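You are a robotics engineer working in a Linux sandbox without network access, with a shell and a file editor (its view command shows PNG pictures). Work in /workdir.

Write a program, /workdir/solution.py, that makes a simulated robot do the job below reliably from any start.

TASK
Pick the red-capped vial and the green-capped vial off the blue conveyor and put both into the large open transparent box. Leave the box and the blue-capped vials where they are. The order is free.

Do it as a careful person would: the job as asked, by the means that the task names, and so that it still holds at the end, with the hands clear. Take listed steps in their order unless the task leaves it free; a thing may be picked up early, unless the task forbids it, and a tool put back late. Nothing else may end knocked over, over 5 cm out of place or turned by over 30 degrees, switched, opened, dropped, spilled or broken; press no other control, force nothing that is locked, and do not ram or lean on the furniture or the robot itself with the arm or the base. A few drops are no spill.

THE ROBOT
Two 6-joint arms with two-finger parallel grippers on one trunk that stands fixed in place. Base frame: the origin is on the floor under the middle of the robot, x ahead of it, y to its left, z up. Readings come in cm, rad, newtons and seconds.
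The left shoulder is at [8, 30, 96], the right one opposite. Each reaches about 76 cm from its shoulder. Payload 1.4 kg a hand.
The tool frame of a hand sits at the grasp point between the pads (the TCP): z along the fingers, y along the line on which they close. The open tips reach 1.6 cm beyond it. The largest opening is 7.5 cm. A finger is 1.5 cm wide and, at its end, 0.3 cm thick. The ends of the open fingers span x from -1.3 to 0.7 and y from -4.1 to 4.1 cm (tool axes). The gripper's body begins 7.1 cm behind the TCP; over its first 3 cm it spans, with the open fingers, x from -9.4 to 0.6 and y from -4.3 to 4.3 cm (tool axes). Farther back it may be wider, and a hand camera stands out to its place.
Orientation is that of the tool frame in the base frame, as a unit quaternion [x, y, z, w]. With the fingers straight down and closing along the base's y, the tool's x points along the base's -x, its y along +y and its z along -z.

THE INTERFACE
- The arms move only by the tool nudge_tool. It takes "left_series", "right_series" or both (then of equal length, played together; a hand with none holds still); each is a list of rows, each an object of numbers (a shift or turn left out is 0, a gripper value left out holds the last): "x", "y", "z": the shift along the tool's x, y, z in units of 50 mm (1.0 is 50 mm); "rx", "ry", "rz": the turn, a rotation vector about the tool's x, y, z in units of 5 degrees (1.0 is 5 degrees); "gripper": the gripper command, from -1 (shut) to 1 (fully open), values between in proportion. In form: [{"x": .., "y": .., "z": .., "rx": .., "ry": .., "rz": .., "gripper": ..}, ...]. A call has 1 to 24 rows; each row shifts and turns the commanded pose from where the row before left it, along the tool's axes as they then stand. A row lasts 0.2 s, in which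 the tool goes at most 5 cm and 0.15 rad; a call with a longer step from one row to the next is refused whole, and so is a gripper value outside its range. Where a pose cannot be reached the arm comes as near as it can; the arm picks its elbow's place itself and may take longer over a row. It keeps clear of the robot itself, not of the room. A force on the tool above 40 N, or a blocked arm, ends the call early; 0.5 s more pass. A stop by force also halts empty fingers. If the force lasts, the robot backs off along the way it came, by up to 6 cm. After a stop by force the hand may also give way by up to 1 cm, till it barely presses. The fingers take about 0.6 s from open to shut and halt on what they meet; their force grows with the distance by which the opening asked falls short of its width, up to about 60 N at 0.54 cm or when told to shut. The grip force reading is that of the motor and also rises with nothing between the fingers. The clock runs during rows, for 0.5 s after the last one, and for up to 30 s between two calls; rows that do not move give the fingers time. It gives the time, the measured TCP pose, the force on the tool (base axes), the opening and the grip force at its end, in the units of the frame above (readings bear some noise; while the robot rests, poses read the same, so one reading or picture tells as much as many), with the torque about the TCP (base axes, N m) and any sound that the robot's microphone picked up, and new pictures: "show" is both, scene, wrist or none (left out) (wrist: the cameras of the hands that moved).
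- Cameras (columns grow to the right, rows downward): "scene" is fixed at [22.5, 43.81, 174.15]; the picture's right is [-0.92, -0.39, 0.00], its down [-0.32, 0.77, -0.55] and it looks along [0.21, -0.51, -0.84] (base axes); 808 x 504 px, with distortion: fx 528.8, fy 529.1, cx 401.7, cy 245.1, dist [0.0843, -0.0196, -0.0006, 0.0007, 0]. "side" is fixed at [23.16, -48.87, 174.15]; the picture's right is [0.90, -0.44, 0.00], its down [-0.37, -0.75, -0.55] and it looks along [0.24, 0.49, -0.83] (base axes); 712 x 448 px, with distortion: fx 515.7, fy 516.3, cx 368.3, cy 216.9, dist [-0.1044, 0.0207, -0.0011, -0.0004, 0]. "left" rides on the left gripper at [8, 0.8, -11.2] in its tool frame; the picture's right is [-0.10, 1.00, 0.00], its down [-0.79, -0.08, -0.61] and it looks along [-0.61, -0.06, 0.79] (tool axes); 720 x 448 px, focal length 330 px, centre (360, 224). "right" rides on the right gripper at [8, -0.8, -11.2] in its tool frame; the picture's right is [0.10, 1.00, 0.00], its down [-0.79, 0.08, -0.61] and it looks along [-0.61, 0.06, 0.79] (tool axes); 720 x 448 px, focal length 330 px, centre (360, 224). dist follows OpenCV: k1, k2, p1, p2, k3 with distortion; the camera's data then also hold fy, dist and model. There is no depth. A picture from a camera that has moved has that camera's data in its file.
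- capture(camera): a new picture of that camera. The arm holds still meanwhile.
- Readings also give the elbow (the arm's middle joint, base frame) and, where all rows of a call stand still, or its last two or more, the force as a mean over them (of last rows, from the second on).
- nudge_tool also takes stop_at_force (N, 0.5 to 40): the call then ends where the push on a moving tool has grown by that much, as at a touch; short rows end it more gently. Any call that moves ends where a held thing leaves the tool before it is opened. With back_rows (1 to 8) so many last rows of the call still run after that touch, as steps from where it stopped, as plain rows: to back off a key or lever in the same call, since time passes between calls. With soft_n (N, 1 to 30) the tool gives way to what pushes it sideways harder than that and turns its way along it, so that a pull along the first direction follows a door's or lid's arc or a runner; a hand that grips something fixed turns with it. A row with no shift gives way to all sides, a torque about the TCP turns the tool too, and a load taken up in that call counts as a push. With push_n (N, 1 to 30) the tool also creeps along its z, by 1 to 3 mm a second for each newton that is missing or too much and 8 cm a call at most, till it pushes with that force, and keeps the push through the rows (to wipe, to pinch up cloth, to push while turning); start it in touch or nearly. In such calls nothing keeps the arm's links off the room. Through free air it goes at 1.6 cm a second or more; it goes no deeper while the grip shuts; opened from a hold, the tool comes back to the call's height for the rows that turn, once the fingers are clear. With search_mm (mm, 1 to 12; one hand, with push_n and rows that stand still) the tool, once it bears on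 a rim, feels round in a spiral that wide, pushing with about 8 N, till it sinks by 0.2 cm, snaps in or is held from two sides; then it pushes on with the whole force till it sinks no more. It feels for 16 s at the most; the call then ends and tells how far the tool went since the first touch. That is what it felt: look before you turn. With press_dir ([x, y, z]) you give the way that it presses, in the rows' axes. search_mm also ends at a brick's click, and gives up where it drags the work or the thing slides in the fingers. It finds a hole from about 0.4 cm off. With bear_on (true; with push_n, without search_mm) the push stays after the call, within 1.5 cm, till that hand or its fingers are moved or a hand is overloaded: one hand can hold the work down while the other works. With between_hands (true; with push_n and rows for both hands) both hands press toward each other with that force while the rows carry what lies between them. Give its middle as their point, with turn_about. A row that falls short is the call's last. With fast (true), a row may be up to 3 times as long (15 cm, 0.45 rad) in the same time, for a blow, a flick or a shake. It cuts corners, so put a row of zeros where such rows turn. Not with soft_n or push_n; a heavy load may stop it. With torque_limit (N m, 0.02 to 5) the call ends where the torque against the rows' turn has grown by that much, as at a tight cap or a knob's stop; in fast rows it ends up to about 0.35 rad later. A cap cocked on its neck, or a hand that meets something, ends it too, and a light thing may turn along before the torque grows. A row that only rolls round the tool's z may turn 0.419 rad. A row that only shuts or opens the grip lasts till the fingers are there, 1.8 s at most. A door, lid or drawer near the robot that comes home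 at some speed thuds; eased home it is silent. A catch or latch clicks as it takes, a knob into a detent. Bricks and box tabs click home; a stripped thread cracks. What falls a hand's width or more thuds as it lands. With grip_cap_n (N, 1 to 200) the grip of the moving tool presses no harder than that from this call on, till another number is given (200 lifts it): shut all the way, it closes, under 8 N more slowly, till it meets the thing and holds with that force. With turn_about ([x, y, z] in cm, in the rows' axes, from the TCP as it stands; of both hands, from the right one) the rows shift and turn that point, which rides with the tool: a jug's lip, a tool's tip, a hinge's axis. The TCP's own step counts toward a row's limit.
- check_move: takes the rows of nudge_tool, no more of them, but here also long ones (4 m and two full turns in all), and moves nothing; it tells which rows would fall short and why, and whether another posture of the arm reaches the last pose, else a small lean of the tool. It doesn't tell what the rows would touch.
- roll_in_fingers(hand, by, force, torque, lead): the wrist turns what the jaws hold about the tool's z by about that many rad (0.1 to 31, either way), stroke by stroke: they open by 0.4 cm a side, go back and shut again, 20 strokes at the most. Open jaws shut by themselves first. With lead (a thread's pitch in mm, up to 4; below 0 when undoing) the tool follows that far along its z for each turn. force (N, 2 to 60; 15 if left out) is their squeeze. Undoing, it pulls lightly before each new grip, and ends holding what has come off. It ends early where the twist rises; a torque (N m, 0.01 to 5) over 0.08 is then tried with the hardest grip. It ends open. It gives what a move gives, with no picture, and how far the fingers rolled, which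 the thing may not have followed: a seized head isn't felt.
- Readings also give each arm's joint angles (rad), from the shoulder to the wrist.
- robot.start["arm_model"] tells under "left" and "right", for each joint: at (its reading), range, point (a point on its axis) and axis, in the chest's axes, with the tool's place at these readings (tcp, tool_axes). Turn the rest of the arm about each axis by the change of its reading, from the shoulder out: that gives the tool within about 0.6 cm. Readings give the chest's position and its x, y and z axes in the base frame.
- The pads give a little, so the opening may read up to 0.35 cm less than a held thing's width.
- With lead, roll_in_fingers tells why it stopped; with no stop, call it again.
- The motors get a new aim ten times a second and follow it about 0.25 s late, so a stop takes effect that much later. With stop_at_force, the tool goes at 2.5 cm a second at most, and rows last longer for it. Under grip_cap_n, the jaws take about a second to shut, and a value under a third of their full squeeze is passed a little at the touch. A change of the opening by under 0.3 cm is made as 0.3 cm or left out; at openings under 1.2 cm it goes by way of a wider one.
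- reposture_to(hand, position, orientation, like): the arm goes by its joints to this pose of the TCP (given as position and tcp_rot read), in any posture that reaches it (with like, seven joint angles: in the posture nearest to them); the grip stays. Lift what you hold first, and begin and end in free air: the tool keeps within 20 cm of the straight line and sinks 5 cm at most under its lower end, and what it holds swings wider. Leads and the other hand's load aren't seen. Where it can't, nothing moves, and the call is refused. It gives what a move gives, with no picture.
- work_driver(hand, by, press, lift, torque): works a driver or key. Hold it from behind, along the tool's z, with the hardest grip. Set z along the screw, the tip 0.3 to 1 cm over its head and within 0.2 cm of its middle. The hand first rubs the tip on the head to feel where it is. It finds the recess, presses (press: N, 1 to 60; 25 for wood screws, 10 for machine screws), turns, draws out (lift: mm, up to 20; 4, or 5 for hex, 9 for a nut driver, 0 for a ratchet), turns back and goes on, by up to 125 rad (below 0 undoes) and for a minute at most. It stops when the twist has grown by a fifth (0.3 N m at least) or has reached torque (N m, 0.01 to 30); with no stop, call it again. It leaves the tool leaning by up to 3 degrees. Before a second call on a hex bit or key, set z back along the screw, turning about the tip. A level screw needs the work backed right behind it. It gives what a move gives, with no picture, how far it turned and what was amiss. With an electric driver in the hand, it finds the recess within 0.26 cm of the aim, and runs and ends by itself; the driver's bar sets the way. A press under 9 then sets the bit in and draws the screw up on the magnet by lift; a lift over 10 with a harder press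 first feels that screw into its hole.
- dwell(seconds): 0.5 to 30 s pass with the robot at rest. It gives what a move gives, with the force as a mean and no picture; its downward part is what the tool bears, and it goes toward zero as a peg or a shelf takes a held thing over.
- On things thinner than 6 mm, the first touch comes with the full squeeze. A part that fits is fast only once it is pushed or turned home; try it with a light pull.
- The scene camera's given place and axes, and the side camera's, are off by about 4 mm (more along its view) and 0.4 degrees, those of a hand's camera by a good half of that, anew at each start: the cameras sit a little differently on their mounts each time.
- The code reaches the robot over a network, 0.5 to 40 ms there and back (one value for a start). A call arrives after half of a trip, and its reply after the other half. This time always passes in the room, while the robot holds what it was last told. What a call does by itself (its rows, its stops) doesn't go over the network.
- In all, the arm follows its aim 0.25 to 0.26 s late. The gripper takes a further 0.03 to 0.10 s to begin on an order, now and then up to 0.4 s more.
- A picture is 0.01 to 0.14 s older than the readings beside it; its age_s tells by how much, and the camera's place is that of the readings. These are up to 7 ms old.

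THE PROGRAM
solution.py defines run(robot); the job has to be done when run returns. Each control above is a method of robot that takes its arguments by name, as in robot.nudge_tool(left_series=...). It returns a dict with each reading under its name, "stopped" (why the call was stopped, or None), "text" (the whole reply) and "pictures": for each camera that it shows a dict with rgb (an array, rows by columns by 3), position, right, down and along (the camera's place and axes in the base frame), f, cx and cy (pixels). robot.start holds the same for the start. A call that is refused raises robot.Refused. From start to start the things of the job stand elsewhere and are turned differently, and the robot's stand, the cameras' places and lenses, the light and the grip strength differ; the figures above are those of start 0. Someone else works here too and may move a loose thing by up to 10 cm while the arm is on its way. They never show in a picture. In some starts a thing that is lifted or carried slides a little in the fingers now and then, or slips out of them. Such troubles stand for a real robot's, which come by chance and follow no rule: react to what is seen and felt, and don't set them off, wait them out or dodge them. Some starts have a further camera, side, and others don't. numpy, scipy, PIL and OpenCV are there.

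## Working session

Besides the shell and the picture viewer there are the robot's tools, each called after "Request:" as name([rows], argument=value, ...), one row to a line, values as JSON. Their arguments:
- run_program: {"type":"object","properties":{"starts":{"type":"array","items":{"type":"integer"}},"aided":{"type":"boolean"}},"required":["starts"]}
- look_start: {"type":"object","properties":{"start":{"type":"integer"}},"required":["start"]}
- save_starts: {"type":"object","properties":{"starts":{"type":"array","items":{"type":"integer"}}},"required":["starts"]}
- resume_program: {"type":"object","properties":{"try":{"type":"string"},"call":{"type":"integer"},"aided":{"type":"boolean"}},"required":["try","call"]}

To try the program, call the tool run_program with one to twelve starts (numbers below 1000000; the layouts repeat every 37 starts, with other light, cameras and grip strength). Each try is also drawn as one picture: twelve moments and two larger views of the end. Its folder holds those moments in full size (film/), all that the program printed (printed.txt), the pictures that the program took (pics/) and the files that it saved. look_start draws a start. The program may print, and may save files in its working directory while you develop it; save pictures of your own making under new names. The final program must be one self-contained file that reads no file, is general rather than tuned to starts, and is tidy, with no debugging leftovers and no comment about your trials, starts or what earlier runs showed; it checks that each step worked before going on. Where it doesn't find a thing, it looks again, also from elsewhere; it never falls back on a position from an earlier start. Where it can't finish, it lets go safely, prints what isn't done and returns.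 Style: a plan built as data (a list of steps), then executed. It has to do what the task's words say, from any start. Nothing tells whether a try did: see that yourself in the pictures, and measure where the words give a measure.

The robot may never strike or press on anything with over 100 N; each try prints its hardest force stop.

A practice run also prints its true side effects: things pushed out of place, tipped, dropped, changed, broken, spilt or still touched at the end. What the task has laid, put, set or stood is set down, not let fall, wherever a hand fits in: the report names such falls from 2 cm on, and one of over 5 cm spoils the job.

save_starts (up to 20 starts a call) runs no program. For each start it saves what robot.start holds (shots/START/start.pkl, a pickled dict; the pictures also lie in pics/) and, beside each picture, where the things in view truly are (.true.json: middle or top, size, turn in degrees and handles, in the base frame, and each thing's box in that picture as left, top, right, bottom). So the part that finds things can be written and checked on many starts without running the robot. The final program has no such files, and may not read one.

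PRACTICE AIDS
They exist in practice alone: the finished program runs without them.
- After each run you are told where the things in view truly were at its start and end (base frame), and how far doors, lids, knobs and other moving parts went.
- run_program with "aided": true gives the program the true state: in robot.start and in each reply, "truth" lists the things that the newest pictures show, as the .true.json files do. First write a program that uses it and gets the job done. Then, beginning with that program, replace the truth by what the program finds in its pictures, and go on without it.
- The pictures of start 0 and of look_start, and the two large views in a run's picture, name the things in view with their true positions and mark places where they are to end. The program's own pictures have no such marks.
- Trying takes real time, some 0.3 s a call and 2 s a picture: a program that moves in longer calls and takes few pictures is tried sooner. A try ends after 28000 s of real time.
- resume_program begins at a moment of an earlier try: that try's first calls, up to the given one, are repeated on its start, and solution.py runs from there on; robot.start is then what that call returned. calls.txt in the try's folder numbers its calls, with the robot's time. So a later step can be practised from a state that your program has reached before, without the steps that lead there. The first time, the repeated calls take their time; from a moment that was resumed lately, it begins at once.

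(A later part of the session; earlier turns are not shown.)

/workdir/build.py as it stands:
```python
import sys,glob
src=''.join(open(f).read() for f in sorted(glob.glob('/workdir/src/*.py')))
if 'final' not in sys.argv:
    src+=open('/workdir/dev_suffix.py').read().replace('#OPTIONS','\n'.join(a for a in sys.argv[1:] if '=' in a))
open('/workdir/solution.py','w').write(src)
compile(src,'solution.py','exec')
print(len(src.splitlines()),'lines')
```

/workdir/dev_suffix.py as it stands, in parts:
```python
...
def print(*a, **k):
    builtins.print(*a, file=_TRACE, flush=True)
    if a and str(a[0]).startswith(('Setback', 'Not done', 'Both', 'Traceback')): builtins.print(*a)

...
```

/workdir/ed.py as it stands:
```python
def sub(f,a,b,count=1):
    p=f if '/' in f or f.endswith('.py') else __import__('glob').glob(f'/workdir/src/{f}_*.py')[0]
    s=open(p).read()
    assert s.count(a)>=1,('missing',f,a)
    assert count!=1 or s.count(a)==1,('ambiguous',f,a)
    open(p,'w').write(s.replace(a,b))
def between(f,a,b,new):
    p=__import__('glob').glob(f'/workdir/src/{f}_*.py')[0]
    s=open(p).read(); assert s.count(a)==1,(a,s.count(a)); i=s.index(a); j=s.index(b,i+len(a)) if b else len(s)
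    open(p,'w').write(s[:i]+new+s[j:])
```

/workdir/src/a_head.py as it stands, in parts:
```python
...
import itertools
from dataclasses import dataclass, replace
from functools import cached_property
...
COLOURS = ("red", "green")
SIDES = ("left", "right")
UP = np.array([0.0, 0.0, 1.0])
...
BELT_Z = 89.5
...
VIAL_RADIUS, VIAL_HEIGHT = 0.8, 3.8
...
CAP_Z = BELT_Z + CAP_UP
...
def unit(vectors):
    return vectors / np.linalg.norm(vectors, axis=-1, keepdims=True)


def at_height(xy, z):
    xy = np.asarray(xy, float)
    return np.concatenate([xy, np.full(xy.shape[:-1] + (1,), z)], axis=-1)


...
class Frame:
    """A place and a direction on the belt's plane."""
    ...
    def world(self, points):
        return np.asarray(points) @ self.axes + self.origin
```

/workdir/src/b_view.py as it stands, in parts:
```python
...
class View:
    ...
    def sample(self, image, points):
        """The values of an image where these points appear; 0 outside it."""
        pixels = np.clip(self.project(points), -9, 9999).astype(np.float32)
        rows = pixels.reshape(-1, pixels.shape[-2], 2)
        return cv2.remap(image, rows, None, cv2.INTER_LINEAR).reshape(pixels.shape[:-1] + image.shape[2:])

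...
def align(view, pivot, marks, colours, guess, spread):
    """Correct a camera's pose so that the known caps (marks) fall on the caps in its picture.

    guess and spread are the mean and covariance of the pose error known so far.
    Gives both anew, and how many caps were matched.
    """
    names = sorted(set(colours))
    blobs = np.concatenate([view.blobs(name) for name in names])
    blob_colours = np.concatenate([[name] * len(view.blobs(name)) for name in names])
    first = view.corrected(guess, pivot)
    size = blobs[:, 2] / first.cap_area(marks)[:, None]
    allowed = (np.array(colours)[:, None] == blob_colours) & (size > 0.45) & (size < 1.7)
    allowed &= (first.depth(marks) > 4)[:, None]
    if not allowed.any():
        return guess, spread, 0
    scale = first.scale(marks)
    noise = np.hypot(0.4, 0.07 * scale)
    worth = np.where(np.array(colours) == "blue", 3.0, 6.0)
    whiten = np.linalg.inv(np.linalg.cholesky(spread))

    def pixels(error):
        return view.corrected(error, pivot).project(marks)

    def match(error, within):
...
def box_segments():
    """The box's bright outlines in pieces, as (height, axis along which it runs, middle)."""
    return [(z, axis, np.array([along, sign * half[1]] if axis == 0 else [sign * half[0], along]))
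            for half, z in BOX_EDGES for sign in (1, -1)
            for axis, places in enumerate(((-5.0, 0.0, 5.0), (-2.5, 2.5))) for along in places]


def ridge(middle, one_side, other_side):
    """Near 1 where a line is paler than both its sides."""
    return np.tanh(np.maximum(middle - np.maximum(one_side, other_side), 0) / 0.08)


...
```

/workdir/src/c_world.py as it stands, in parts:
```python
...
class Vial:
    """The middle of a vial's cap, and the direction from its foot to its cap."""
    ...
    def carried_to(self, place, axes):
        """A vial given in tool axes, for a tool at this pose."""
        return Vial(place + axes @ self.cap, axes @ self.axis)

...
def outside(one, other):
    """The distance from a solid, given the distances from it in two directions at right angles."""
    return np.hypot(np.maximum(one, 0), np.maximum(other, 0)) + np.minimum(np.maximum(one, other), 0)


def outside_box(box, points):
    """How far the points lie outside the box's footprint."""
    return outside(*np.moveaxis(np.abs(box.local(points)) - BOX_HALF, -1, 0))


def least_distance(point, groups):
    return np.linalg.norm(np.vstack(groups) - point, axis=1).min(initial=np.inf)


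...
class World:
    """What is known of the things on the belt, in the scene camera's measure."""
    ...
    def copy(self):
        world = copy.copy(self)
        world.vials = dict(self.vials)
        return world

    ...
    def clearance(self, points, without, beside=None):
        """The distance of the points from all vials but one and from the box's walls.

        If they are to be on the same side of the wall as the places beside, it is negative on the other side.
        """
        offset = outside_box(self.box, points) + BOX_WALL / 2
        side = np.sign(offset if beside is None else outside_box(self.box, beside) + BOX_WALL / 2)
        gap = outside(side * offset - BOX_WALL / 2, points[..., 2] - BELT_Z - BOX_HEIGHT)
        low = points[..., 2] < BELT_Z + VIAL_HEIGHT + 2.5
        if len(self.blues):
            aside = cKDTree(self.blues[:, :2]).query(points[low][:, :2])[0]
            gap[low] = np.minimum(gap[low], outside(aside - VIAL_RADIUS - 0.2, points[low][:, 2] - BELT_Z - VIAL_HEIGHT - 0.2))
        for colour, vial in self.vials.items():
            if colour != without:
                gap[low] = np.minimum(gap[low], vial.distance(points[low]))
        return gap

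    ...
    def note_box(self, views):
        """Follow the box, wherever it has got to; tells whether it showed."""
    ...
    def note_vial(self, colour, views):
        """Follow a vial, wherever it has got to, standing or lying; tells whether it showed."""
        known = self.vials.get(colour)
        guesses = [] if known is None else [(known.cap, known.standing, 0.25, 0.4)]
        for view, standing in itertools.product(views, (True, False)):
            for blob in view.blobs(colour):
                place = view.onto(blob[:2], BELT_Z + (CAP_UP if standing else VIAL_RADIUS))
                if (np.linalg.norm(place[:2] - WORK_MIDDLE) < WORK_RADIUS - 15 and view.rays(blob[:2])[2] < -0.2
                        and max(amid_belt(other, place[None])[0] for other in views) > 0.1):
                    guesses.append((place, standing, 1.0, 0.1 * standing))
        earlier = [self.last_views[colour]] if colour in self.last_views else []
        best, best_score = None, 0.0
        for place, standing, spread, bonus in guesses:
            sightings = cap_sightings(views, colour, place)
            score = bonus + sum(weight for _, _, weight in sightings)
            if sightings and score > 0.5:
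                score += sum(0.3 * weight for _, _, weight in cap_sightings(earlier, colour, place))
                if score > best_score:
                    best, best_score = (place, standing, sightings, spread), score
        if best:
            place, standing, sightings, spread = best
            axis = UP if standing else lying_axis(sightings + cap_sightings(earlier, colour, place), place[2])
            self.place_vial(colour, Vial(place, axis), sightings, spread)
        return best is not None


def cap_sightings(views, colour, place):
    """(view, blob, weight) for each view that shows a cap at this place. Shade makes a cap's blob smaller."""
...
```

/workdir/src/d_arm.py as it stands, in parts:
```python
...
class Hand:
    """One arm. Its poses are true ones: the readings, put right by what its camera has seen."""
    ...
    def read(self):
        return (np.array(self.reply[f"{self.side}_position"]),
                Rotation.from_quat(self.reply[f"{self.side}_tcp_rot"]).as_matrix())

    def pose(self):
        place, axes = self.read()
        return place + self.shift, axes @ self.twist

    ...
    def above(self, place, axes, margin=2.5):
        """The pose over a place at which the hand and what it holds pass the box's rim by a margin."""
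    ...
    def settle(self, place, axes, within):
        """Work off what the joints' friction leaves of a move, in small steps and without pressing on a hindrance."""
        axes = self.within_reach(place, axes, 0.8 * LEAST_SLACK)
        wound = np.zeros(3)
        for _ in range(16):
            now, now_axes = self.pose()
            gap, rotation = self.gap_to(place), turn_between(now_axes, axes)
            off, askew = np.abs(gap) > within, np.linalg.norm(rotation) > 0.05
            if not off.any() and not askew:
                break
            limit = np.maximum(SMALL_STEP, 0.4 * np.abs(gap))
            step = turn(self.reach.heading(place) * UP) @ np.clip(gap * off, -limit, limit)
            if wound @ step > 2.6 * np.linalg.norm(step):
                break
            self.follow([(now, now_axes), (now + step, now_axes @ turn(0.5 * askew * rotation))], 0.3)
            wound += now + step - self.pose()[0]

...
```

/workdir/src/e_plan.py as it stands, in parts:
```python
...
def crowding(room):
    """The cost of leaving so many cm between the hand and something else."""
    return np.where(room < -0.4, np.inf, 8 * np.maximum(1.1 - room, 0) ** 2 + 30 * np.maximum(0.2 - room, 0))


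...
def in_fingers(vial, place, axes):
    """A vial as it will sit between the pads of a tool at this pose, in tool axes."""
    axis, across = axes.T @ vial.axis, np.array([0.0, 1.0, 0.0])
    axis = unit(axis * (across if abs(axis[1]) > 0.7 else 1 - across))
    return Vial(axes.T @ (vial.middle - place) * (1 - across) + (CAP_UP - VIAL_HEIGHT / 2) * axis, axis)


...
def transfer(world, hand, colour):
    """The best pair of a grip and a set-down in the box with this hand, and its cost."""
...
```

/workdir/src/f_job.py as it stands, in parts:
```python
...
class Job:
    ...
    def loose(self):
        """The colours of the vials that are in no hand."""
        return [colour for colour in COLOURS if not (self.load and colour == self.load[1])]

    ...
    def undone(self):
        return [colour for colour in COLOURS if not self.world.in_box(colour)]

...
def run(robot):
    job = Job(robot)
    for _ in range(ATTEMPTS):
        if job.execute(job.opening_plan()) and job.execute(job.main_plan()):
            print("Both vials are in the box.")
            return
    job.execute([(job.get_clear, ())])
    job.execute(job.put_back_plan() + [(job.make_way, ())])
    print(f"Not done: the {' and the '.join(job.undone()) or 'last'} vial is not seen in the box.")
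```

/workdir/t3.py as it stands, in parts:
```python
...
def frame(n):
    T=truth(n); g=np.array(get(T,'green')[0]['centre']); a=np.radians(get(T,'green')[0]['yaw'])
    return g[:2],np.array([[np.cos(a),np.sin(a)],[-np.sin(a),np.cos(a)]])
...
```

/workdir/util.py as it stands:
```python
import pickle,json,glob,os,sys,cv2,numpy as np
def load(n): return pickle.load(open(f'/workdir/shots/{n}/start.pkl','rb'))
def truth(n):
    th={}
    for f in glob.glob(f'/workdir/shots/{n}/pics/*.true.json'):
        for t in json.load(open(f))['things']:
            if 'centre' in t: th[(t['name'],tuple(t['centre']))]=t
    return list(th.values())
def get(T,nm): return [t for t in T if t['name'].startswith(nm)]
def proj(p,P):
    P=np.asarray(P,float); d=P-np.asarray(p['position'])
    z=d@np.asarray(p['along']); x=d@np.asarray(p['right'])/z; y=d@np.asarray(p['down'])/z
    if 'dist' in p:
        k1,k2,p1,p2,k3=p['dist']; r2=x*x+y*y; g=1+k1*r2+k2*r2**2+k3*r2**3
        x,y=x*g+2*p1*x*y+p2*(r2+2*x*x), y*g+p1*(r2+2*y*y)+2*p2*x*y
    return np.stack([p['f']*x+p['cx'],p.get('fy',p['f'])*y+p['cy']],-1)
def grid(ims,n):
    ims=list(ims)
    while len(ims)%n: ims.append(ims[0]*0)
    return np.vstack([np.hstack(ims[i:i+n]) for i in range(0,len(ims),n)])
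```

```bash
cd /workdir && for s in 28 17; do echo "=== $s"; grep -v "settle\|hold\|^   look" runs/013_start$s/trace.txt | cut -c1-150 | awk '/^DESCEND/{d=1} /^GRIP/{d=0} !d'; done
```

```text
=== 28
GET_CLEAR #0
SURVEY #0
   box False None scores None  3.7s
   vial red [57.15 11.19 93.04]  seen 1/1 true [57.3, 11.3, 91.4] tilt 0 d [-0.15 -0.11]
   vial green [ 68.29 -16.24  93.04]  seen 1/1 true [68.6, -16.3, 91.2] tilt 0 d [-0.31  0.06]
   box False None scores None  4.3s
   vial red [57.11 11.22 93.04]  seen 1/2 true [57.3, 11.3, 91.4] tilt 0 d [-0.19 -0.08]
   vial green [ 68.31 -16.23  93.04]  seen 1/2 true [68.6, -16.3, 91.2] tilt 0 d [-0.29  0.07]
   box False None scores None  5.1s
   vial red [57.11 11.17 93.05]  seen 1/2 true [57.3, 11.3, 91.4] tilt 0 d [-0.19 -0.13]
   vial green [ 68.28 -16.34  93.08]  seen 1/2 true [68.6, -16.3, 91.2] tilt 0 d [-0.32 -0.04]
   box True [60.71 -6.56] 141.4 scores [0.24, 0.65] d [-0.09 -0.16] -0.6 4.4s
   vial red [57.16 11.2  93.03]  seen 1/2 true [57.3, 11.3, 91.4] tilt 0 d [-0.14 -0.1 ]
   vial green [ 68.34 -16.33  93.09]  seen 1/2 true [68.6, -16.3, 91.2] tilt 0 d [-0.26 -0.03]
ORDER [('right', 'green'), ('left', 'red')] 8.1s
APPROACH #12 right green
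   box True [60.53 -6.32] 141.4 scores [0.23, 0.71] d [-0.27  0.08] -0.6 2.9s
   vial red [57.13 11.19 93.  ]  seen 1/2 true [57.3, 11.3, 91.4] tilt 0 d [-0.17 -0.11]
   vial green [ 68.33 -16.3   92.99]  seen 1/2 true [68.6, -16.3, 91.2] tilt 0 d [-0.27  0.  ]
   box True [60.53 -6.32] 141.4 scores [0.27, 0.25] d [-0.27  0.08] -0.6 2.1s
   vial red [57.15 11.19 93.04]  seen 1/2 true [57.3, 11.3, 91.4] tilt 0 d [-0.15 -0.11]
   vial green [ 68.21 -16.27  92.96]  seen 1/2 true [68.6, -16.3, 91.2] tilt 0 d [-0.39  0.03]
   box True [60.53 -6.32] 141.4 scores [0.24, 0.32] d [-0.27  0.08] -0.6 1.8s
   vial red [57.15 11.19 93.04]  seen 1/2 true [57.3, 11.3, 91.4] tilt 0 d [-0.15 -0.11]
   vial green [ 68.17 -16.31  92.97]  seen 1/2 true [68.6, -16.3, 91.2] tilt 0 d [-0.43 -0.01]
  stance [ 67.9  -16.55  92.63] h42 t52 l0 o2.9 c 0.93
GRIP #37 right green
LIFT #38 right green
CARRY #43 right green
   box True [60.61 -6.3 ] 141.3 scores [0.24, 0.66] d [-0.19  0.1 ] -0.7 1.7s
   vial red [57.16 11.19 93.05]  seen 1/2 true [57.3, 11.3, 91.4] tilt 0 d [-0.14 -0.11]
   box True [60.61 -6.3 ] 141.3 scores [0.24, 0.39] d [-0.19  0.1 ] -0.7 2.1s
   vial red [57.19 11.18 93.03]  seen 1/2 true [57.3, 11.3, 91.4] tilt 0 d [-0.11 -0.12]
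  stance [63.53 -6.51 92.66] h35 t52 l0 o2.8 c -0.09
LOWER #52 right green
RELEASE #64 right green
CHECK_PLACED #69 right green
   box True [60.49 -6.32] 141.5 scores [0.24, 0.73] d [-0.31  0.08] -0.5 1.6s
   vial red [57.14 11.17 93.01]  seen 1/2 true [57.3, 11.3, 91.4] tilt 0 d [-0.16 -0.13]
   vial green [63.99 -6.24 93.43]  seen 1/2 true [64.4, -6.1, 91.6] tilt 0 d [-0.41 -0.14]
APPROACH #73 left red
   box True [60.71 -6.56] 141.8 scores [0.03, 0.68] d [-0.09 -0.16] -0.2 1.8s
   vial red [57.08 11.13 93.05]  seen 1/2 true [57.3, 11.3, 91.4] tilt 0 d [-0.22 -0.17]
   vial green [64.07 -6.32 93.43]  seen 1/2 true [64.4, -6.1, 91.6] tilt 0 d [-0.33 -0.22]
   box True [60.71 -6.56] 141.8 scores [0.18, 0.31] d [-0.09 -0.16] -0.2 1.2s
   vial red [57.09 11.14 93.09]  seen 1/2 true [57.3, 11.3, 91.4] tilt 0 d [-0.21 -0.16]
   vial green [64.12 -6.31 93.43]  seen 1/2 true [64.4, -6.1, 91.6] tilt 0 d [-0.28 -0.21]
  stance [56.69 11.27 92.73] h-20 t52 l0 o3.8 c -0.16
GRIP #100 left red
LIFT #101 left red
CARRY #108 left red
   box True [60.71 -6.56] 141.8 scores [0.05, 0.3] d [-0.09 -0.16] -0.2 1.4s
   vial green [64.19 -6.31 93.43]  seen 1/2 true [64.4, -6.1, 91.6] tilt 0 d [-0.21 -0.21]
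  stance [59.87 -5.94 92.92] h-34 t52 l0 o2.8 c -0.11
LOWER #114 left red
RELEASE #125 left red
CHECK_PLACED #130 left red
   box True [60.71 -6.56] 141.8 scores [0.09, 0.55] d [-0.09 -0.16] -0.2 1.6s
   vial red [60.33 -6.1  93.35]  seen 1/2 true [60.4, -5.9, 91.8] tilt 0 d [-0.07 -0.2 ]
   vial green [64.11 -6.52 93.41]  seen 1/2 true [64.4, -6.1, 91.6] tilt 0 d [-0.29 -0.42]
VERIFY #134
SURVEY #134
   box False [60.71 -6.56] 141.8 scores [0.09] d [-0.09 -0.16] -0.2 5.7s
   vial red [60.33 -6.1  93.35]  seen 0/1 true [60.4, -5.9, 91.8] tilt 0 d [-0.07 -0.2 ]
   vial green [64.11 -6.52 93.41]  seen 0/1 true [64.4, -6.1, 91.6] tilt 0 d [-0.29 -0.42]
   box True [60.71 -6.56] 141.8 scores [0.08, 0.51] d [-0.09 -0.16] -0.2 1.5s
   vial red [60.29 -6.06 93.37]  seen 1/2 true [60.4, -5.9, 91.8] tilt 0 d [-0.11 -0.16]
   vial green [ 69.67 -10.11  90.3 ] [-0.99 -0.16  0.  ] seen 1/2 true [64.4, -6.1, 91.6] tilt 0 d [ 6.89 -3.76]
Setback: a vial is still outside the box.
GET_CLEAR #139
SURVEY #140
   box False [60.71 -6.56] 141.8 scores [0.23] d [-0.09 -0.16] -0.2 4.7s
   vial red [60.3  -5.99 93.38]  seen 1/1 true [60.4, -5.9, 91.8] tilt 0 d [-0.1  -0.09]
   vial green [64.28 -6.28 93.38]  seen 1/1 true [64.4, -6.1, 91.6] tilt 0 d [-0.12 -0.18]
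   box True [60.72 -6.48] 141.3 scores [0.12, 0.62] d [-0.08 -0.08] -0.7 1.5s
   vial red [60.24 -6.01 93.37]  seen 1/2 true [60.4, -5.9, 91.8] tilt 0 d [-0.16 -0.11]
   vial green [64.35 -6.14 93.38]  seen 1/2 true [64.4, -6.1, 91.6] tilt 0 d [-0.05 -0.04]
ORDER [] 0.0s
VERIFY #144
SURVEY #144
   box False [60.72 -6.48] 141.3 scores [0.12] d [-0.08 -0.08] -0.7 4.9s
   vial red [60.24 -6.01 93.37]  seen 0/1 true [60.4, -5.9, 91.8] tilt 0 d [-0.16 -0.11]
   vial green [64.38 -6.08 93.39]  seen 1/1 true [64.4, -6.1, 91.6] tilt 0 d [-0.02  0.02]
   box True [60.74 -6.46] 141.2 scores [0.12, 0.6] d [-0.06 -0.06] -0.8 2.3s
   vial red [60.23 -5.97 93.38]  seen 1/2 true [60.4, -5.9, 91.8] tilt 0 d [-0.17 -0.07]
   vial green [64.38 -6.05 93.39]  seen 1/2 true [64.4, -6.1, 91.6] tilt 0 d [-0.02  0.05]
Both vials are in the box.
=== 17
GET_CLEAR #0
SURVEY #0
   box False None scores None  3.5s
   vial red [50.16 10.07 93.04]  seen 1/1 true [49.8, 11.3, 91.4] tilt 0 d [ 0.36 -1.23]
   vial green [ 65.56 -14.37  93.04]  seen 1/1 true [65.1, -12.7, 91.2] tilt 0 d [ 0.46 -1.67]
   box False None scores None  5.1s
   vial red [50.2  10.04 93.  ]  seen 1/2 true [49.8, 11.3, 91.4] tilt 0 d [ 0.4  -1.26]
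   vial green [ 65.56 -14.37  93.04]  seen 0/2 true [65.1, -12.7, 91.2] tilt 0 d [ 0.46 -1.67]
   box True [56.64 -1.13] 133.0 scores [0.22, 0.66] d [ 0.54 -1.43] -0.0 5.0s
   vial red [50.16 10.06 93.1 ]  seen 1/2 true [49.8, 11.3, 91.4] tilt 0 d [ 0.36 -1.24]
   vial green [ 65.56 -14.44  93.07]  seen 1/2 true [65.1, -12.7, 91.2] tilt 0 d [ 0.46 -1.74]
ORDER [('right', 'green'), ('left', 'red')] 5.3s
APPROACH #8 right green
   box True [56.66 -1.17] 132.8 scores [0.32, 0.85] d [ 0.56 -1.47] -0.2 1.5s
   vial red [50.16 10.05 93.08]  seen 1/2 true [49.8, 11.3, 91.4] tilt 0 d [ 0.36 -1.25]
   vial green [ 65.6  -14.45  93.01]  seen 1/2 true [65.1, -12.7, 91.2] tilt 0 d [ 0.5  -1.75]
   box False [56.66 -1.17] 132.8 scores [0.36, 0.06] d [ 0.56 -1.47] -0.2 6.3s
   vial red [50.16 10.07 93.04]  seen 1/2 true [49.8, 11.3, 91.4] tilt 0 d [ 0.36 -1.23]
   vial green [ 68.67 -13.93  93.04]  seen 1/2 true [65.1, -12.7, 91.2] tilt 0 d [ 3.57 -1.23]
   box True [56.59 -1.09] 132.7 scores [0.27, 0.84] d [ 0.49 -1.39] -0.3 1.7s
   vial red [50.15  9.98 93.02]  seen 1/2 true [49.8, 11.3, 91.4] tilt 0 d [ 0.35 -1.32]
   vial green [ 65.47 -14.35  93.01]  seen 1/2 true [65.1, -12.7, 91.2] tilt 0 d [ 0.37 -1.65]
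   box True [56.69 -1.12] 132.2 scores [0.56, 0.24] d [ 0.59 -1.42] -0.8 2.2s
   vial red [50.16 10.03 93.04]  seen 1/2 true [49.8, 11.3, 91.4] tilt 0 d [ 0.36 -1.27]
   vial green [ 65.45 -14.42  93.04]  seen 1/2 true [65.1, -12.7, 91.2] tilt 0 d [ 0.35 -1.72]
  stance [ 65.1  -14.45  92.88] h15 t44 l0 o3.8 c -0.20
GRIP #39 right green
LIFT #40 right green
CARRY #44 right green
   box False [57.57  1.68] 132.2 scores [0.03, 0.06] d [1.47 1.38] -0.8 7.5s
   vial red [50.14  9.97 93.05]  seen 1/2 true [49.8, 11.3, 91.4] tilt 0 d [ 0.34 -1.33]
   box True [56.62 -1.17] 132.8 scores [0.28, 0.87] d [ 0.52 -1.47] -0.2 1.9s
   vial red [50.13  9.95 93.02]  seen 1/2 true [49.8, 11.3, 91.4] tilt 0 d [ 0.33 -1.35]
   box True [56.56 -1.04] 132.2 scores [0.31, 0.42] d [ 0.46 -1.34] -0.8 1.5s
   vial red [50.11  9.94 93.02]  seen 1/2 true [49.8, 11.3, 91.4] tilt 0 d [ 0.31 -1.36]
  stance [58.08 -1.86 93.25] h42 t44 l0 o2.8 c -0.18
LOWER #56 right green
RELEASE #66 right green
CHECK_PLACED #73 right green
   box True [56.61 -1.12] 132.8 scores [0.3, 0.82] d [ 0.51 -1.42] -0.2 1.6s
   vial red [50.13  9.91 92.99]  seen 1/2 true [49.8, 11.3, 91.4] tilt 0 d [ 0.33 -1.39]
   vial green [58.58 -1.53 93.38]  seen 1/2 true [58.2, -0.2, 91.6] tilt 0 d [ 0.38 -1.33]
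APPROACH #77 left red
   box True [56.61 -1.12] 132.8 scores [0.13, 0.2] d [ 0.51 -1.42] -0.2 2.2s
   vial red [50.29  9.95 93.14]  seen 1/2 true [49.8, 11.3, 91.4] tilt 0 d [ 0.49 -1.35]
   vial green [58.85 -1.78 93.52]  seen 1/2 true [58.2, -0.2, 91.6] tilt 0 d [ 0.65 -1.58]
   box True [56.7  -1.28] 132.4 scores [0.05, 0.67] d [ 0.6  -1.58] -0.6 1.5s
   vial red [50.24 10.01 93.07]  seen 1/2 true [49.8, 11.3, 91.4] tilt 0 d [ 0.44 -1.29]
   vial green [63.75 -6.81 90.3 ] [-0.86  0.52  0.  ] seen 1/2 true [58.2, -0.2, 91.6] tilt 0 d [ 6.96 -7.45]
   box True [56.7  -1.28] 132.4 scores [0.0, 0.62] d [ 0.6  -1.58] -0.6 1.0s
   vial red [50.23 10.   93.08]  seen 1/2 true [49.8, 11.3, 91.4] tilt 0 d [ 0.43 -1.3 ]
   vial green [59.09 -2.03 93.38]  seen 1/2 true [58.2, -0.2, 91.6] tilt 0 d [ 0.89 -1.83]
   box True [56.88 -1.52] 132.5 scores [0.05, 0.68] d [ 0.78 -1.82] -0.5 1.3s
   vial red [50.23  9.99 93.09]  seen 1/2 true [49.8, 11.3, 91.4] tilt 0 d [ 0.43 -1.31]
   vial green [59.06 -2.   93.38]  seen 1/2 true [58.2, -0.2, 91.6] tilt 0 d [ 0.86 -1.8 ]
  stance [49.94 10.13 93.16] h-24 t32 l0 o3.8 c -0.20
GRIP #111 left red
LIFT #112 left red
CARRY #117 left red
   box True [56.88 -1.52] 132.5 scores [0.03, 0.41] d [ 0.78 -1.82] -0.5 1.3s
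   vial green [58.95 -1.88 93.29]  seen 1/2 true [58.2, -0.2, 91.6] tilt 0 d [ 0.75 -1.68]
  stance [54.96  0.47 93.63] h-32 t32 l0 o2.8 c -0.14
LOWER #121 left red
RELEASE #134 left red
CHECK_PLACED #141 left red
   box False [56.88 -1.52] 132.5 scores [0.03, 0.27] d [ 0.78 -1.82] -0.5 8.5s
   vial red [55.48 -0.06 93.4 ]  seen 1/2 true [54.8, 1.6, 91.8] tilt 0 d [ 0.68 -1.66]
   vial green [59.09 -1.93 93.39]  seen 1/2 true [58.2, -0.2, 91.6] tilt 0 d [ 0.89 -1.73]
   box False [56.88 -1.52] 132.5 scores [0.03, 0.16] d [ 0.78 -1.82] -0.5 7.8s
   vial red [55.52 -0.05 93.4 ]  seen 1/2 true [54.8, 1.6, 91.8] tilt 0 d [ 0.72 -1.65]
   vial green [59.25 -2.03 93.42]  seen 1/2 true [58.2, -0.2, 91.6] tilt 0 d [ 1.05 -1.83]
   box True [56.88 -1.52] 132.5 scores [0.0, 0.26] d [ 0.78 -1.82] -0.5 1.8s
   vial red [55.52 -0.05 93.4 ]  seen 0/2 true [54.8, 1.6, 91.8] tilt 0 d [ 0.72 -1.65]
   vial green [59.25 -2.03 93.42]  seen 0/2 true [58.2, -0.2, 91.6] tilt 0 d [ 1.05 -1.83]
VERIFY #152
SURVEY #152
   box False [56.88 -1.52] 132.5 scores [0.0] d [ 0.78 -1.82] -0.5 5.8s
   vial red [55.52 -0.05 93.4 ]  seen 0/1 true [54.8, 1.6, 91.8] tilt 0 d [ 0.72 -1.65]
   vial green [59.25 -2.03 93.42]  seen 0/1 true [58.2, -0.2, 91.6] tilt 0 d [ 1.05 -1.83]
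   box True [56.88 -1.52] 132.5 scores [0.02, 0.23] d [ 0.78 -1.82] -0.5 1.2s
   vial red [55.56 -0.16 93.45]  seen 1/2 true [54.8, 1.6, 91.8] tilt 0 d [ 0.76 -1.76]
   vial green [59.23 -2.06 93.39]  seen 1/2 true [58.2, -0.2, 91.6] tilt 0 d [ 1.03 -1.86]
Both vials are in the box.
```

```bash
cd /workdir && grep "^   look\|^[A-Z]" runs/013_start17/trace.txt | cut -c1-150 | head -20; grep "^   look\|^[A-Z]" runs/013_start17/trace.txt | cut -c1-150 | sed -n '/APPROACH #77/,/DESCEND/p'; grep "^   look\|^[A-Z]" runs/013_start28/trace.txt | cut -c1-150 | tail -14; python - <<'E'
from util import *
import collections
print(collections.Counter(tuple(sorted(pickle.load(open(f,'rb'))['pictures'])) for f in glob.glob('shots/*/start.pkl')))
print(sum(1 for d in glob.glob('runs/0*') if glob.glob(d+'/pics/000_side*')), len(glob.glob('runs/0*')))
E
```

```text
GET_CLEAR #0
SURVEY #0
   look #5 l at [ 43.83  12.45 100.99] n=10 shift [-0.12 -0.36 -0.21] twist [-0.18  1.69  4.34] sd [0.16 0.13 0.27] w 7.51 F [-4.3, 2.1, -2.8] 0.7s
   look #8 l at [ 40.98   0.87 100.81] n=17 shift [-0.11  0.29  0.1 ] twist [0.17 2.38 4.42] sd [0.1  0.08 0.11] w 7.51 F [-5.9, 5.0, -3.0] 0.6s
ORDER [('right', 'green'), ('left', 'red')] 5.3s
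APPROACH #8 right green
   look #13 r at [ 46.12  -9.78 101.53] n=16 shift [-0.11 -2.67  0.24] twist [-0.36  3.5  -0.9 ] sd [0.12 0.16 0.13] w 7.51 F [-5.4, -3.5, -3.9] 0.6s
   look #18 r at [ 63.97 -18.27  99.32] n=1 shift [-0.11 -2.68  0.15] twist [ 0.6   4.08 -2.03] sd [0.29 0.32 0.31] w 3.81 F [0.4, -0.1, 0.7] 0.6s
   look #23 r at [ 46.51  -6.88 100.51] n=8 shift [-0.21 -2.38 -0.15] twist [ 0.63  3.21 -0.57] sd [0.14 0.21 0.23] w 3.81 F [-6.7, -5.2, -3.7] 0.7s
   look #27 r at [ 64.58 -13.82  98.44] n=16 shift [-0.49 -2.09 -1.02] twist [ 0.24  3.26 -1.15] sd [0.07 0.06 0.06] w 3.81 F [-7.8, -1.7, -2.2] 0.7s
DESCEND #27 right green
   look #29 r at [ 65.14 -14.48  97.75] n=10 shift [-0.49 -2.07 -1.02] twist [ 0.19  3.24 -1.23] sd [0.06 0.05 0.05] w 3.81 F [1.1, 0.4, 1.9] 0.4s
   look #32 r at [ 64.98 -14.53  95.37] n=7 shift [-0.44 -2.06 -1.03] twist [ 0.31  3.15 -1.46] sd [0.06 0.05 0.05] w 3.81 F [-3.2, -0.7, -3.5] 0.4s
   look #34 r at [ 65.04 -14.61  94.63] n=5 shift [-0.43 -2.07 -1.06] twist [ 0.36  3.18 -1.51] sd [0.06 0.05 0.05] w 3.81 F [8.2, 3.6, 2.0] 0.3s
   look #39 r at [ 65.02 -14.56  92.82] n=3 shift [-0.41 -2.09 -1.06] twist [ 0.25  3.33 -1.38] sd [0.08 0.06 0.05] w 3.81 F [8.0, 2.7, 1.2] 0.3s
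GRIP #39 right green
LIFT #40 right green
   look #42 r at [ 65.21 -14.51  95.34] n=4 shift [-0.39 -2.1  -1.06] twist [ 0.53  3.17 -1.17] sd [0.07 0.08 0.07] w 1.38 F [-2.0, -0.4, -0.4] 0.3s
   look #44 r at [ 65.18 -14.59 100.56] n=16 shift [-0.32 -2.18 -1.08] twist [ 0.13  3.33 -1.17] sd [0.06 0.06 0.06] w 1.38 F [-9.3, -1.8, -3.9] 0.4s
CARRY #44 right green
APPROACH #77 left red
   look #84 l at [ 46.41   5.13 101.08] n=17 shift [-0.39  0.04  0.26] twist [0.27 2.75 4.16] sd [0.08 0.05 0.08] w 7.51 F [-2.7, 1.4, -1.9] 0.6s
   look #88 l at [49.95  9.63 98.48] n=18 shift [-0.48 -0.23 -0.27] twist [0.55 2.56 4.51] sd [0.07 0.04 0.06] w 3.81 F [5.7, -3.0, 1.6] 0.5s
   look #93 l at [49.94  9.8  99.32] n=19 shift [-0.52 -0.35 -0.4 ] twist [0.65 2.59 4.53] sd [0.06 0.05 0.07] w 3.81 F [4.6, -3.5, 2.0] 0.5s
   look #97 l at [50.   10.15 99.18] n=20 shift [-0.52 -0.37 -0.38] twist [0.59 2.61 4.49] sd [0.05 0.04 0.05] w 3.81 F [2.7, -2.5, 0.2] 0.4s
DESCEND #97 left red
CHECK_PLACED #130 left red
   look #134 l at [ 50.68   0.27 100.97] n=20 shift [ 0.12  0.   -0.65] twist [-1.93  2.14  0.81] sd [0.09 0.05 0.07] w 2.75 F [-5.7, 4.8, -2.7] 0.4s
VERIFY #134
SURVEY #134
   look #139 l at [ 50.69   0.13 100.37] n=17 shift [ 0.14 -0.   -0.71] twist [-1.85  2.11  0.81] sd [0.06 0.04 0.05] w 2.75 F [-1.7, 1.2, -2.3] 0.6s
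Setback: a vial is still outside the box.
GET_CLEAR #139
SURVEY #140
   look #144 l at [ 50.43  -0.11 101.14] n=21 shift [ 0.19 -0.01 -0.68] twist [-1.98  2.05  0.8 ] sd [0.08 0.05 0.06] w 2.75 F [-6.6, 5.2, -4.7] 0.5s
ORDER [] 0.0s
VERIFY #144
SURVEY #144
   look #148 l at [ 50.53  -0.07 100.7 ] n=19 shift [ 0.11 -0.16 -0.71] twist [-1.89  2.16  0.99] sd [0.06 0.05 0.05] w 2.75 F [2.4, -1.6, 0.9] 0.6s
Both vials are in the box.
Counter({('left', 'right', 'scene', 'side'): 37})
67 67
```

```bash
cd /workdir && python - <<'E'
from ed import *
sub('c','''        guesses = [] if known is None else [(known.cap, known.standing, 0.25, 0.4)]
''','''        guesses = [] if known is None else [(known.cap, known.standing, 0.25, 0.8)]
        stood = known is None or known.standing
''')
sub('c',"guesses.append((place, standing, 1.0, 0.1 * standing))","guesses.append((place, standing, 1.0, 0.2 * (standing == stood)))")
E
cat > e12.py <<'E'
# planner on layouts in which one thing is moved by up to 10 cm
from util import *
exec(''.join(open(f'src/{f}.py').read() for f in ['a_head','b_view','c_world','d_arm','e_plan']))
from t3 import frame
np.set_printoptions(linewidth=200,suppress=True,precision=1)
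BL=np.load('blues.npy'); BL=BL[BL[:,0]>5]
class Rb: pass
rng=np.random.default_rng(int(sys.argv[1]))
for n in range(37):
  r=Rb(); r.start=load(n); T=truth(n); g,A=frame(n%37); hands=[Hand(r,s) for s in SIDES]
  for what in ('green','red','box'):
    w=World(); w.blues=at_height(BL@A+g,CAP_Z)
    b=get(T,'transp')[0]; w.box=Frame(*b['centre'][:2],np.radians(b['yaw']))
    for c in COLOURS: w.vials[c]=Vial(at_height(get(T,c)[0]['centre'][:2],CAP_Z),UP)
    for k in range(300):
        a=rng.uniform(0,6.3); d=rng.uniform(3,10)*np.array([np.cos(a),np.sin(a),0]); v=w.copy()
        if what=='box': v.box=Frame(*(w.box.origin+d[:2]),w.box.yaw)
        else: v.vials[what]=Vial(w.vials[what].cap+d,UP)
        caps=np.array([x.cap for x in v.vials.values()])
        if outside_box(v.box,np.vstack([caps,v.blues])).min()>1.8 and cKDTree(v.blues).query(caps)[0].min()>2.6: break
    else: continue
    out=f'{n:2d} {what:5s} {d[:2]}'
    for c in ([what] if what!='box' else COLOURS):
        cost,gp,dn,h=min((transfer(v,h,c)+(h,) for h in hands),key=lambda o:o[0])
        out+=f' | {c} {v.vials[c].cap[:2]} gap {outside_box(v.box,v.vials[c].cap):.1f} blue {cKDTree(v.blues).query(v.vials[c].cap)[0]:.1f} cost {cost:.1f}'
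    print(out,flush=True)
E
(timeout 560 python e12.py 0 > v/e12_0.txt &  timeout 560 python e12.py 1 > v/e12_1.txt; wait); cat v/e12_?.txt | wc -l; cat v/e12_?.txt | grep -E "cost (inf|[0-9][0-9]\.|[5-9]\.)"
```

```text
222
 1 box   [-4.2 -3.8] | red [61.9  2.3] gap 6.5 blue 8.2 cost -0.3 | green [ 72.1 -19.8] gap 2.7 blue 13.2 cost 23.4
 2 green [ 9.9 -0. ] | green [ 78.5 -16.3] gap 13.0 blue 7.5 cost inf
 3 green [5.3 6.1] | green [ 73.9 -10.2] gap 5.9 blue 5.3 cost 8.5
 7 box   [ 5.9 -1.9] | red [59.6 10.5] gap 7.9 blue 4.8 cost 0.5 | green [ 68.6 -16.3] gap 2.1 blue 13.2 cost 7.8
11 green [7.9 2.1] | green [76.5 -7.1] gap 10.1 blue 6.2 cost inf
14 box   [ 3.7 -1.3] | red [46.1  0.1] gap 9.2 blue 20.7 cost -0.3 | green [ 68.6 -16.3] gap 2.5 blue 13.2 cost 6.2
19 green [ 7.  -0.7] | green [ 75.6 -17. ] gap 9.7 blue 9.0 cost 7.8
21 green [7.5 3.1] | green [ 79.6 -16.7] gap 6.8 blue 5.5 cost inf
28 green [-3.2 -0.3] | green [ 65.4 -16.6] gap 1.9 blue 15.4 cost 8.1
30 green [2.8 1.4] | green [ 74.9 -18.4] gap 7.0 blue 10.1 cost 5.6
30 box   [ 3.7 -0.5] | red [60.1  5.5] gap 7.4 blue 7.2 cost -0.3 | green [ 72.1 -19.8] gap 3.0 blue 13.2 cost 6.6
31 box   [ 3.9 -1.3] | red [58.3 10. ] gap 8.0 blue 5.6 cost -0.3 | green [ 68.6 -16.3] gap 2.3 blue 13.2 cost 7.4
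32 green [ 5.3 -6.9] | green [ 77.4 -26.7] gap 14.7 blue 15.4 cost 32.1
32 box   [-3.3 -8.8] | red [60.7  3.2] gap 11.5 blue 8.8 cost -0.3 | green [ 72.1 -19.8] gap 2.6 blue 13.2 cost 12.7
35 green [5.7 4.7] | green [74.3 -4.5] gap 7.5 blue 5.9 cost 70.4
35 box   [-2.4 -6.7] | red [50.9 11.5] gap 7.3 blue 14.3 cost -0.3 | green [68.6 -9.2] gap 3.6 blue 13.2 cost 7.7
36 box   [-1.4 -4.1] | red [50.8  5.7] gap 8.1 blue 18.5 cost -0.4 | green [ 72.1 -12.7] gap 4.0 blue 13.2 cost 7.7
 2 green [ 7.9 -1.8] | green [ 76.5 -18.1] gap 12.8 blue 9.7 cost 32.1
 5 green [5.2 7. ] | green [66.7 -9.3] gap 2.2 blue 4.8 cost 8.0
13 box   [-0.8 -5.5] | red [46.6  1.9] gap 9.8 blue 19.1 cost -0.3 | green [ 68.6 -16.3] gap 2.6 blue 13.2 cost 10.8
15 green [ 8.3 -1.4] | green [ 80.4 -14.1] gap 10.2 blue 9.1 cost inf
16 box   [-5.5 -5.6] | red [47.9 -1.3] gap 6.1 blue 19.8 cost -0.4 | green [ 68.6 -16.3] gap 2.7 blue 13.2 cost 5.1
21 green [4.2 0.9] | green [ 76.3 -18.9] gap 5.6 blue 9.4 cost 36.9
23 green [4.1 3.7] | green [69.2 -9. ] gap 3.5 blue 7.8 cost 7.9
25 green [8.1 5.4] | green [ 76.7 -10.9] gap 8.3 blue 3.5 cost 69.7
26 green [8.5 1.7] | green [ 77.1 -14.6] gap 13.4 blue 6.2 cost 69.3
30 green [-2.3  2.5] | green [ 69.8 -17.3] gap 2.6 blue 12.8 cost 9.9
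31 box   [-0.1 -3.9] | red [58.3 10. ] gap 9.6 blue 5.6 cost -0.3 | green [ 68.6 -16.3] gap 3.3 blue 13.2 cost 6.4
35 box   [-3.1 -8.3] | red [50.9 11.5] gap 8.5 blue 14.3 cost -0.4 | green [68.6 -9.2] gap 3.4 blue 13.2 cost 9.0
36 green [ 3.9 -9.1] | green [ 76.  -21.8] gap 15.1 blue 17.9 cost 7.6
```

```bash
cd /workdir && python build.py final && awk 'length>120{print FILENAME":"FNR": "length": "$0}' src/*.py; python -m pyflakes solution.py 2>&1 | head; python - <<'E'
import ast,re,collections
s=open('/workdir/solution.py').read(); t=ast.parse(s)
names=set()
for n in ast.walk(t):
    if isinstance(n,(ast.FunctionDef,ast.ClassDef)): names.add(n.name)
    if isinstance(n,ast.Name) and isinstance(n.ctx,ast.Store): names.add(n.id)
    if isinstance(n,ast.Attribute) and isinstance(n.ctx,ast.Store): names.add(n.attr)
    if isinstance(n,ast.alias): names.add(n.name)
    if isinstance(n,ast.arg): names.add(n.arg)
print([n for n in names if len(re.findall(r'\b'+re.escape(n)+r'\b',s))<2])
for f in ast.walk(t):
    if isinstance(f,ast.FunctionDef):
        loads={n.id for n in ast.walk(f) if isinstance(n,ast.Name) and isinstance(n.ctx,ast.Load)}
        un={n.id for n in ast.walk(f) if isinstance(n,ast.Name) and isinstance(n.ctx,ast.Store)}|{a.arg for a in f.args.args}
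        if un-loads-{'_'}: print(f.name,un-loads-{'_'})
E
```

```text
1222 lines
src/b_view.py:248: 122:     points = np.array([at_height(frame.world(middle + along * np.eye(2)[axis]), z) for z, axis, middle in box_segments()])
src/b_view.py:283: 125:                 ridges[z, axis] = sum(ridge(line, np.roll(line, 3, 1 - axis), np.roll(line, -3, 1 - axis)) for line in lines)
src/c_world.py:113: 127:             gap[low] = np.minimum(gap[low], outside(aside - VIAL_RADIUS - 0.2, points[low][:, 2] - BELT_Z - VIAL_HEIGHT - 0.2))
src/c_world.py:120: 121:         """Add the blue vials of a view from above. Unless it is sure, they have to show twice: an arm has blue spots."""
src/c_world.py:123: 122:             if least_distance(point, [self.blues] + others) > 1.3 and not (self.box and outside_box(self.box, point) < 0):
src/c_world.py:223: 132:         inner, one, other = (np.mean([view.sample(view.blueness, body + aside * offset).mean(axis=1) for offset in offsets], axis=0)
src/d_arm.py:54: 130:         wrist = np.stack([np.linalg.norm(offset, axis=-1), knuckle[..., 2]], axis=-1) - self.palm * unit(pointing) - self.shoulder
src/e_plan.py:137: 132:             cost, grip, down, hand = min((transfer(future, hand, colour) + (hand,) for hand in hands), key=lambda option: option[0])
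src/e_plan.py:140: 128:                 future.vials[colour] = in_fingers(future.vials[colour], grip.place, grip.axes).carried_to(down.place, down.axes)
src/f_job.py:41: 128:         return ["box"] * self.world.note_box(views) + [colour for colour in self.loose() if self.world.note_vial(colour, views)]
src/f_job.py:138: 123:             self.world.vials[colour] = Vial(at_height(hand.pose()[0][:2], BELT_Z + VIAL_RADIUS), np.array([1.0, 0.0, 0.0]))
src/f_job.py:148: 140:         sightings = [sighting for slide in (0, -0.7, 0.7, -1.4) for sighting in cap_sightings([view], colour, vial.cap + slide * vial.axis)]
python3.13: No module named pyflakes
['replace', 'numpy', 'run']
creep {'now_axes'}
```

```bash
cd /workdir && python - <<'E'
from ed import *
sub('a',"from dataclasses import dataclass, replace","from dataclasses import dataclass")
sub('b','''    points = np.array([at_height(frame.world(middle + along * np.eye(2)[axis]), z) for z, axis, middle in box_segments()])
''','''    points = np.array([at_height(frame.world(middle + along * np.eye(2)[axis]), z)
                       for z, axis, middle in box_segments()])
''')
sub('b','''                ridges[z, axis] = sum(ridge(line, np.roll(line, 3, 1 - axis), np.roll(line, -3, 1 - axis)) for line in lines)
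''','''                ridges[z, axis] = sum(ridge(line, np.roll(line, 3, 1 - axis), np.roll(line, -3, 1 - axis))
                                      for line in lines)
''')
sub('b','''    names = sorted(set(colours))
    blobs = np.concatenate([view.blobs(name) for name in names])
    blob_colours = np.concatenate([[name] * len(view.blobs(name)) for name in names])
''','''    names = sorted(set(colours))
    blob_colours = np.array([name for name in names for _ in view.blobs(name)])
    if not len(blob_colours):
        return guess, spread, 0
    blobs = np.concatenate([view.blobs(name) for name in names])
''')
sub('b','''    if not allowed.any():
        return guess, spread, 0
    scale = first''','''    scale = first''')
sub('c','''            aside = cKDTree(self.blues[:, :2]).query(points[low][:, :2])[0]
            gap[low] = np.minimum(gap[low], outside(aside - VIAL_RADIUS - 0.2, points[low][:, 2] - BELT_Z - VIAL_HEIGHT - 0.2))
''','''            aside = cKDTree(self.blues[:, :2]).query(points[low][:, :2])[0] - VIAL_RADIUS
            over = points[low][:, 2] - BELT_Z - VIAL_HEIGHT
            gap[low] = np.minimum(gap[low], outside(aside - 0.2, over - 0.2))
''')
sub('c','''        """Add the blue vials of a view from above. Unless it is sure, they have to show twice: an arm has blue spots."""
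''','''        """Add the blue vials of a view from above. Unless it is sure they must show twice: an arm has blue spots."""
''')
sub('c','''            if least_distance(point, [self.blues] + others) > 1.3 and not (self.box and outside_box(self.box, point) < 0):
''','''            boxed = self.box and outside_box(self.box, point) < 0
            if least_distance(point, [self.blues] + others) > 1.3 and not boxed:
''')
sub('c','''        inner, one, other = (np.mean([view.sample(view.blueness, body + aside * offset).mean(axis=1) for offset in offsets], axis=0)
                             for offsets in ((-0.5, 0, 0.5), (1.4, 1.9), (-1.4, -1.9)))
        score = score + weight * (0.5 * (one + other) - inner)
''','''        inner, outer = (np.mean([view.sample(view.blueness, body + aside * offset) for offset in offsets], axis=(0, 2))
                        for offsets in ((-0.5, 0, 0.5), (-1.9, -1.4, 1.4, 1.9)))
        score = score + weight * (outer - inner)
''')
sub('d','''        wrist = np.stack([np.linalg.norm(offset, axis=-1), knuckle[..., 2]], axis=-1) - self.palm * unit(pointing) - self.shoulder
''','''        in_plane = np.stack([np.linalg.norm(offset, axis=-1), knuckle[..., 2]], axis=-1)
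        wrist = in_plane - self.palm * unit(pointing) - self.shoulder
''')
sub('d','''        now, now_axes = self.pose()
        way = place''','''        now = self.pose()[0]
        way = place''')
sub('e','''            cost, grip, down, hand = min((transfer(future, hand, colour) + (hand,) for hand in hands), key=lambda option: option[0])
''','''            options = [transfer(future, hand, colour) + (hand,) for hand in hands]
            cost, grip, down, hand = min(options, key=lambda option: option[0])
''')
sub('e','''                future.vials[colour] = in_fingers(future.vials[colour], grip.place, grip.axes).carried_to(down.place, down.axes)
''','''                held = in_fingers(future.vials[colour], grip.place, grip.axes)
                future.vials[colour] = held.carried_to(down.place, down.axes)
''')
sub('e','''    """The cost of leaving so many cm between the hand and something else."""
    return np.where(room < -0.4, np.inf, 8 * np.maximum(1.1 - room, 0) ** 2 + 30 * np.maximum(0.2 - room, 0))
''','''    """The cost of leaving so many cm between the hand and something else; more than a graze is ruled out."""
    return np.where(room < -0.4, np.inf, 8 * np.maximum(1.1 - room, 0) ** 2 + 30 * np.maximum(0.2 - room, 0))
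''')
sub('f','''        return ["box"] * self.world.note_box(views) + [colour for colour in self.loose() if self.world.note_vial(colour, views)]
''','''        seen = ["box"] if self.world.note_box(views) else []
        return seen + [colour for colour in self.loose() if self.world.note_vial(colour, views)]
''')
sub('f','''            self.world.vials[colour] = Vial(at_height(hand.pose()[0][:2], BELT_Z + VIAL_RADIUS), np.array([1.0, 0.0, 0.0]))
''','''            below = at_height(hand.pose()[0][:2], BELT_Z + VIAL_RADIUS)
            self.world.vials[colour] = Vial(below, np.array([1.0, 0.0, 0.0]))
''')
sub('f','''        sightings = [sighting for slide in (0, -0.7, 0.7, -1.4) for sighting in cap_sightings([view], colour, vial.cap + slide * vial.axis)]
''','''        sightings = [sighting for slide in (0, -0.7, 0.7, -1.4)
                     for sighting in cap_sightings([view], colour, vial.cap + slide * vial.axis)]
''')
sub('f','''    print(f"Not done: the {' and the '.join(job.undone()) or 'last'} vial is not seen in the box.")
''','''    for colour in job.undone():
        print(f"Not done: the {colour} vial is not seen in the box.")
    if not job.undone():
        print("Not done: both vials were put into the box, but the last checks did not pass.")
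''')
E
python build.py final
cat > t8.py <<'E'
# a mock robot whose cameras go dark after some calls: the program has to end by itself
from util import *
from scipy.spatial.transform import Rotation as R_
import copy, solution
class Mock:
    class Refused(Exception): pass
    def __init__(s,n,dark,fixed_dark):
        s.start=load(n); s.state={k:copy.deepcopy(v) for k,v in s.start.items() if k!='pictures'}; s.n=0; s.dark=dark; s.fd=fixed_dark; s.off={}
    def pic(s,c):
        p=dict(s.start['pictures'][c])
        if c in('left','right'):
            R0=R_.from_quat(s.start[c+'_tcp_rot']); R1=R_.from_quat(s.state[c+'_tcp_rot']); D=R1*R0.inv()
            p['position']=np.array(s.state[c+'_position'])+D.apply(np.array(p['position'])-s.start[c+'_position'])
            for k in('right','down','along'): p[k]=D.apply(p[k])
            p['rgb']=p['rgb']*0
        elif s.n>=s.fd: p['rgb']=p['rgb']*0
        return p
    def capture(s,camera): s.n+=1; return dict(s.state,pictures={camera:s.pic(camera)},stopped=None)
    def nudge_tool(s,show=None,grip_cap_n=None,**kw):
        s.n+=1; (k,rows),=kw.items(); c=k.split('_')[0]; p=np.array(s.state[c+'_position']); R=R_.from_quat(s.state[c+'_tcp_rot'])
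        for r in rows:
            p=p+R.apply([5*r.get(a,0) for a in 'xyz']); R=R*R_.from_rotvec(np.radians([5*r.get(a,0) for a in('rx','ry','rz')]))
            if 'gripper' in r: s.state[c+'_width']=max((r['gripper']+1)*3.75,s.dark)
        s.state[c+'_position']=p; s.state[c+'_tcp_rot']=R.as_quat()
        return dict(s.state,pictures={c:s.pic(c)} if show else {},stopped=None)
solution.ATTEMPTS=2
for w,fd in[(0,0),(0,999),(1.45,999),(1.45,25)]:
    m=Mock(0,w,fd); print('--',w,fd); solution.run(m); print(m.n,m.state['left_position'],m.state['right_position'],m.state['right_width'],flush=True)
E
timeout 570 python -W error t8.py
```

```text
1235 lines
-- 0 0
Setback: not in sight: box.
Setback: not in sight: box.
Not done: the red vial is not seen in the box.
Not done: the green vial is not seen in the box.
90 [ 39.83        29.95       100.66166696] [ 39.69       -30.14       100.66166696] 7.51
-- 0 999
Setback: the fingers did not close on the green vial alone.
Setback: the fingers did not close on the green vial alone.
Not done: the red vial is not seen in the box.
Not done: the green vial is not seen in the box.
67 [39.83, 29.95, 88.58] [ 39.69       -30.14       100.66166696] 3.7999999999999994
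-- 1.45 999
Setback: the green vial is not in the box.
Setback: the green vial is not in the box.
Not done: the red vial is not seen in the box.
Not done: the green vial is not seen in the box.
117 [39.83, 29.95, 88.58] [ 39.69       -30.14       100.66166696] 2.8
-- 1.45 25
Setback: not in sight: box.
Setback: not in sight: box.
Not done: the red vial is not seen in the box.
Not done: the green vial is not seen in the box.
112 [39.83, 29.95, 88.58] [ 39.69       -30.14       100.66166696] 2.8Exception ignored in: <_io.FileIO name='/workdir/shots/0/start.pkl' mode='rb' closefd=True>
Traceback (most recent call last):
  File "/workdir/util.py", line 2, in load
    def load(n): return pickle.load(open(f'/workdir/shots/{n}/start.pkl','rb'))
ResourceWarning: unclosed file <_io.BufferedReader name='/workdir/shots/0/start.pkl'>
Exception ignored in: <_io.FileIO name='/workdir/shots/0/start.pkl' mode='rb' closefd=True>
Traceback (most recent call last):
  File "/workdir/util.py", line 2, in load
    def load(n): return pickle.load(open(f'/workdir/shots/{n}/start.pkl','rb'))
ResourceWarning: unclosed file <_io.BufferedReader name='/workdir/shots/0/start.pkl'>
Exception ignored in: <_io.FileIO name='/workdir/shots/0/start.pkl' mode='rb' closefd=True>
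Traceback (most recent call last):
  File "/workdir/util.py", line 2, in load
    def load(n): return pickle.load(open(f'/workdir/shots/{n}/start.pkl','rb'))
ResourceWarning: unclosed file <_io.BufferedReader name='/workdir/shots/0/start.pkl'>
Exception ignored in: <_io.FileIO name='/workdir/shots/0/start.pkl' mode='rb' closefd=True>
Traceback (most recent call last):
  File "/workdir/util.py", line 2, in load
    def load(n): return pickle.load(open(f'/workdir/shots/{n}/start.pkl','rb'))
ResourceWarning: unclosed file <_io.BufferedReader name='/workdir/shots/0/start.pkl'>
```

```bash
cd /workdir && python build.py
```

```text
1346 lines
```

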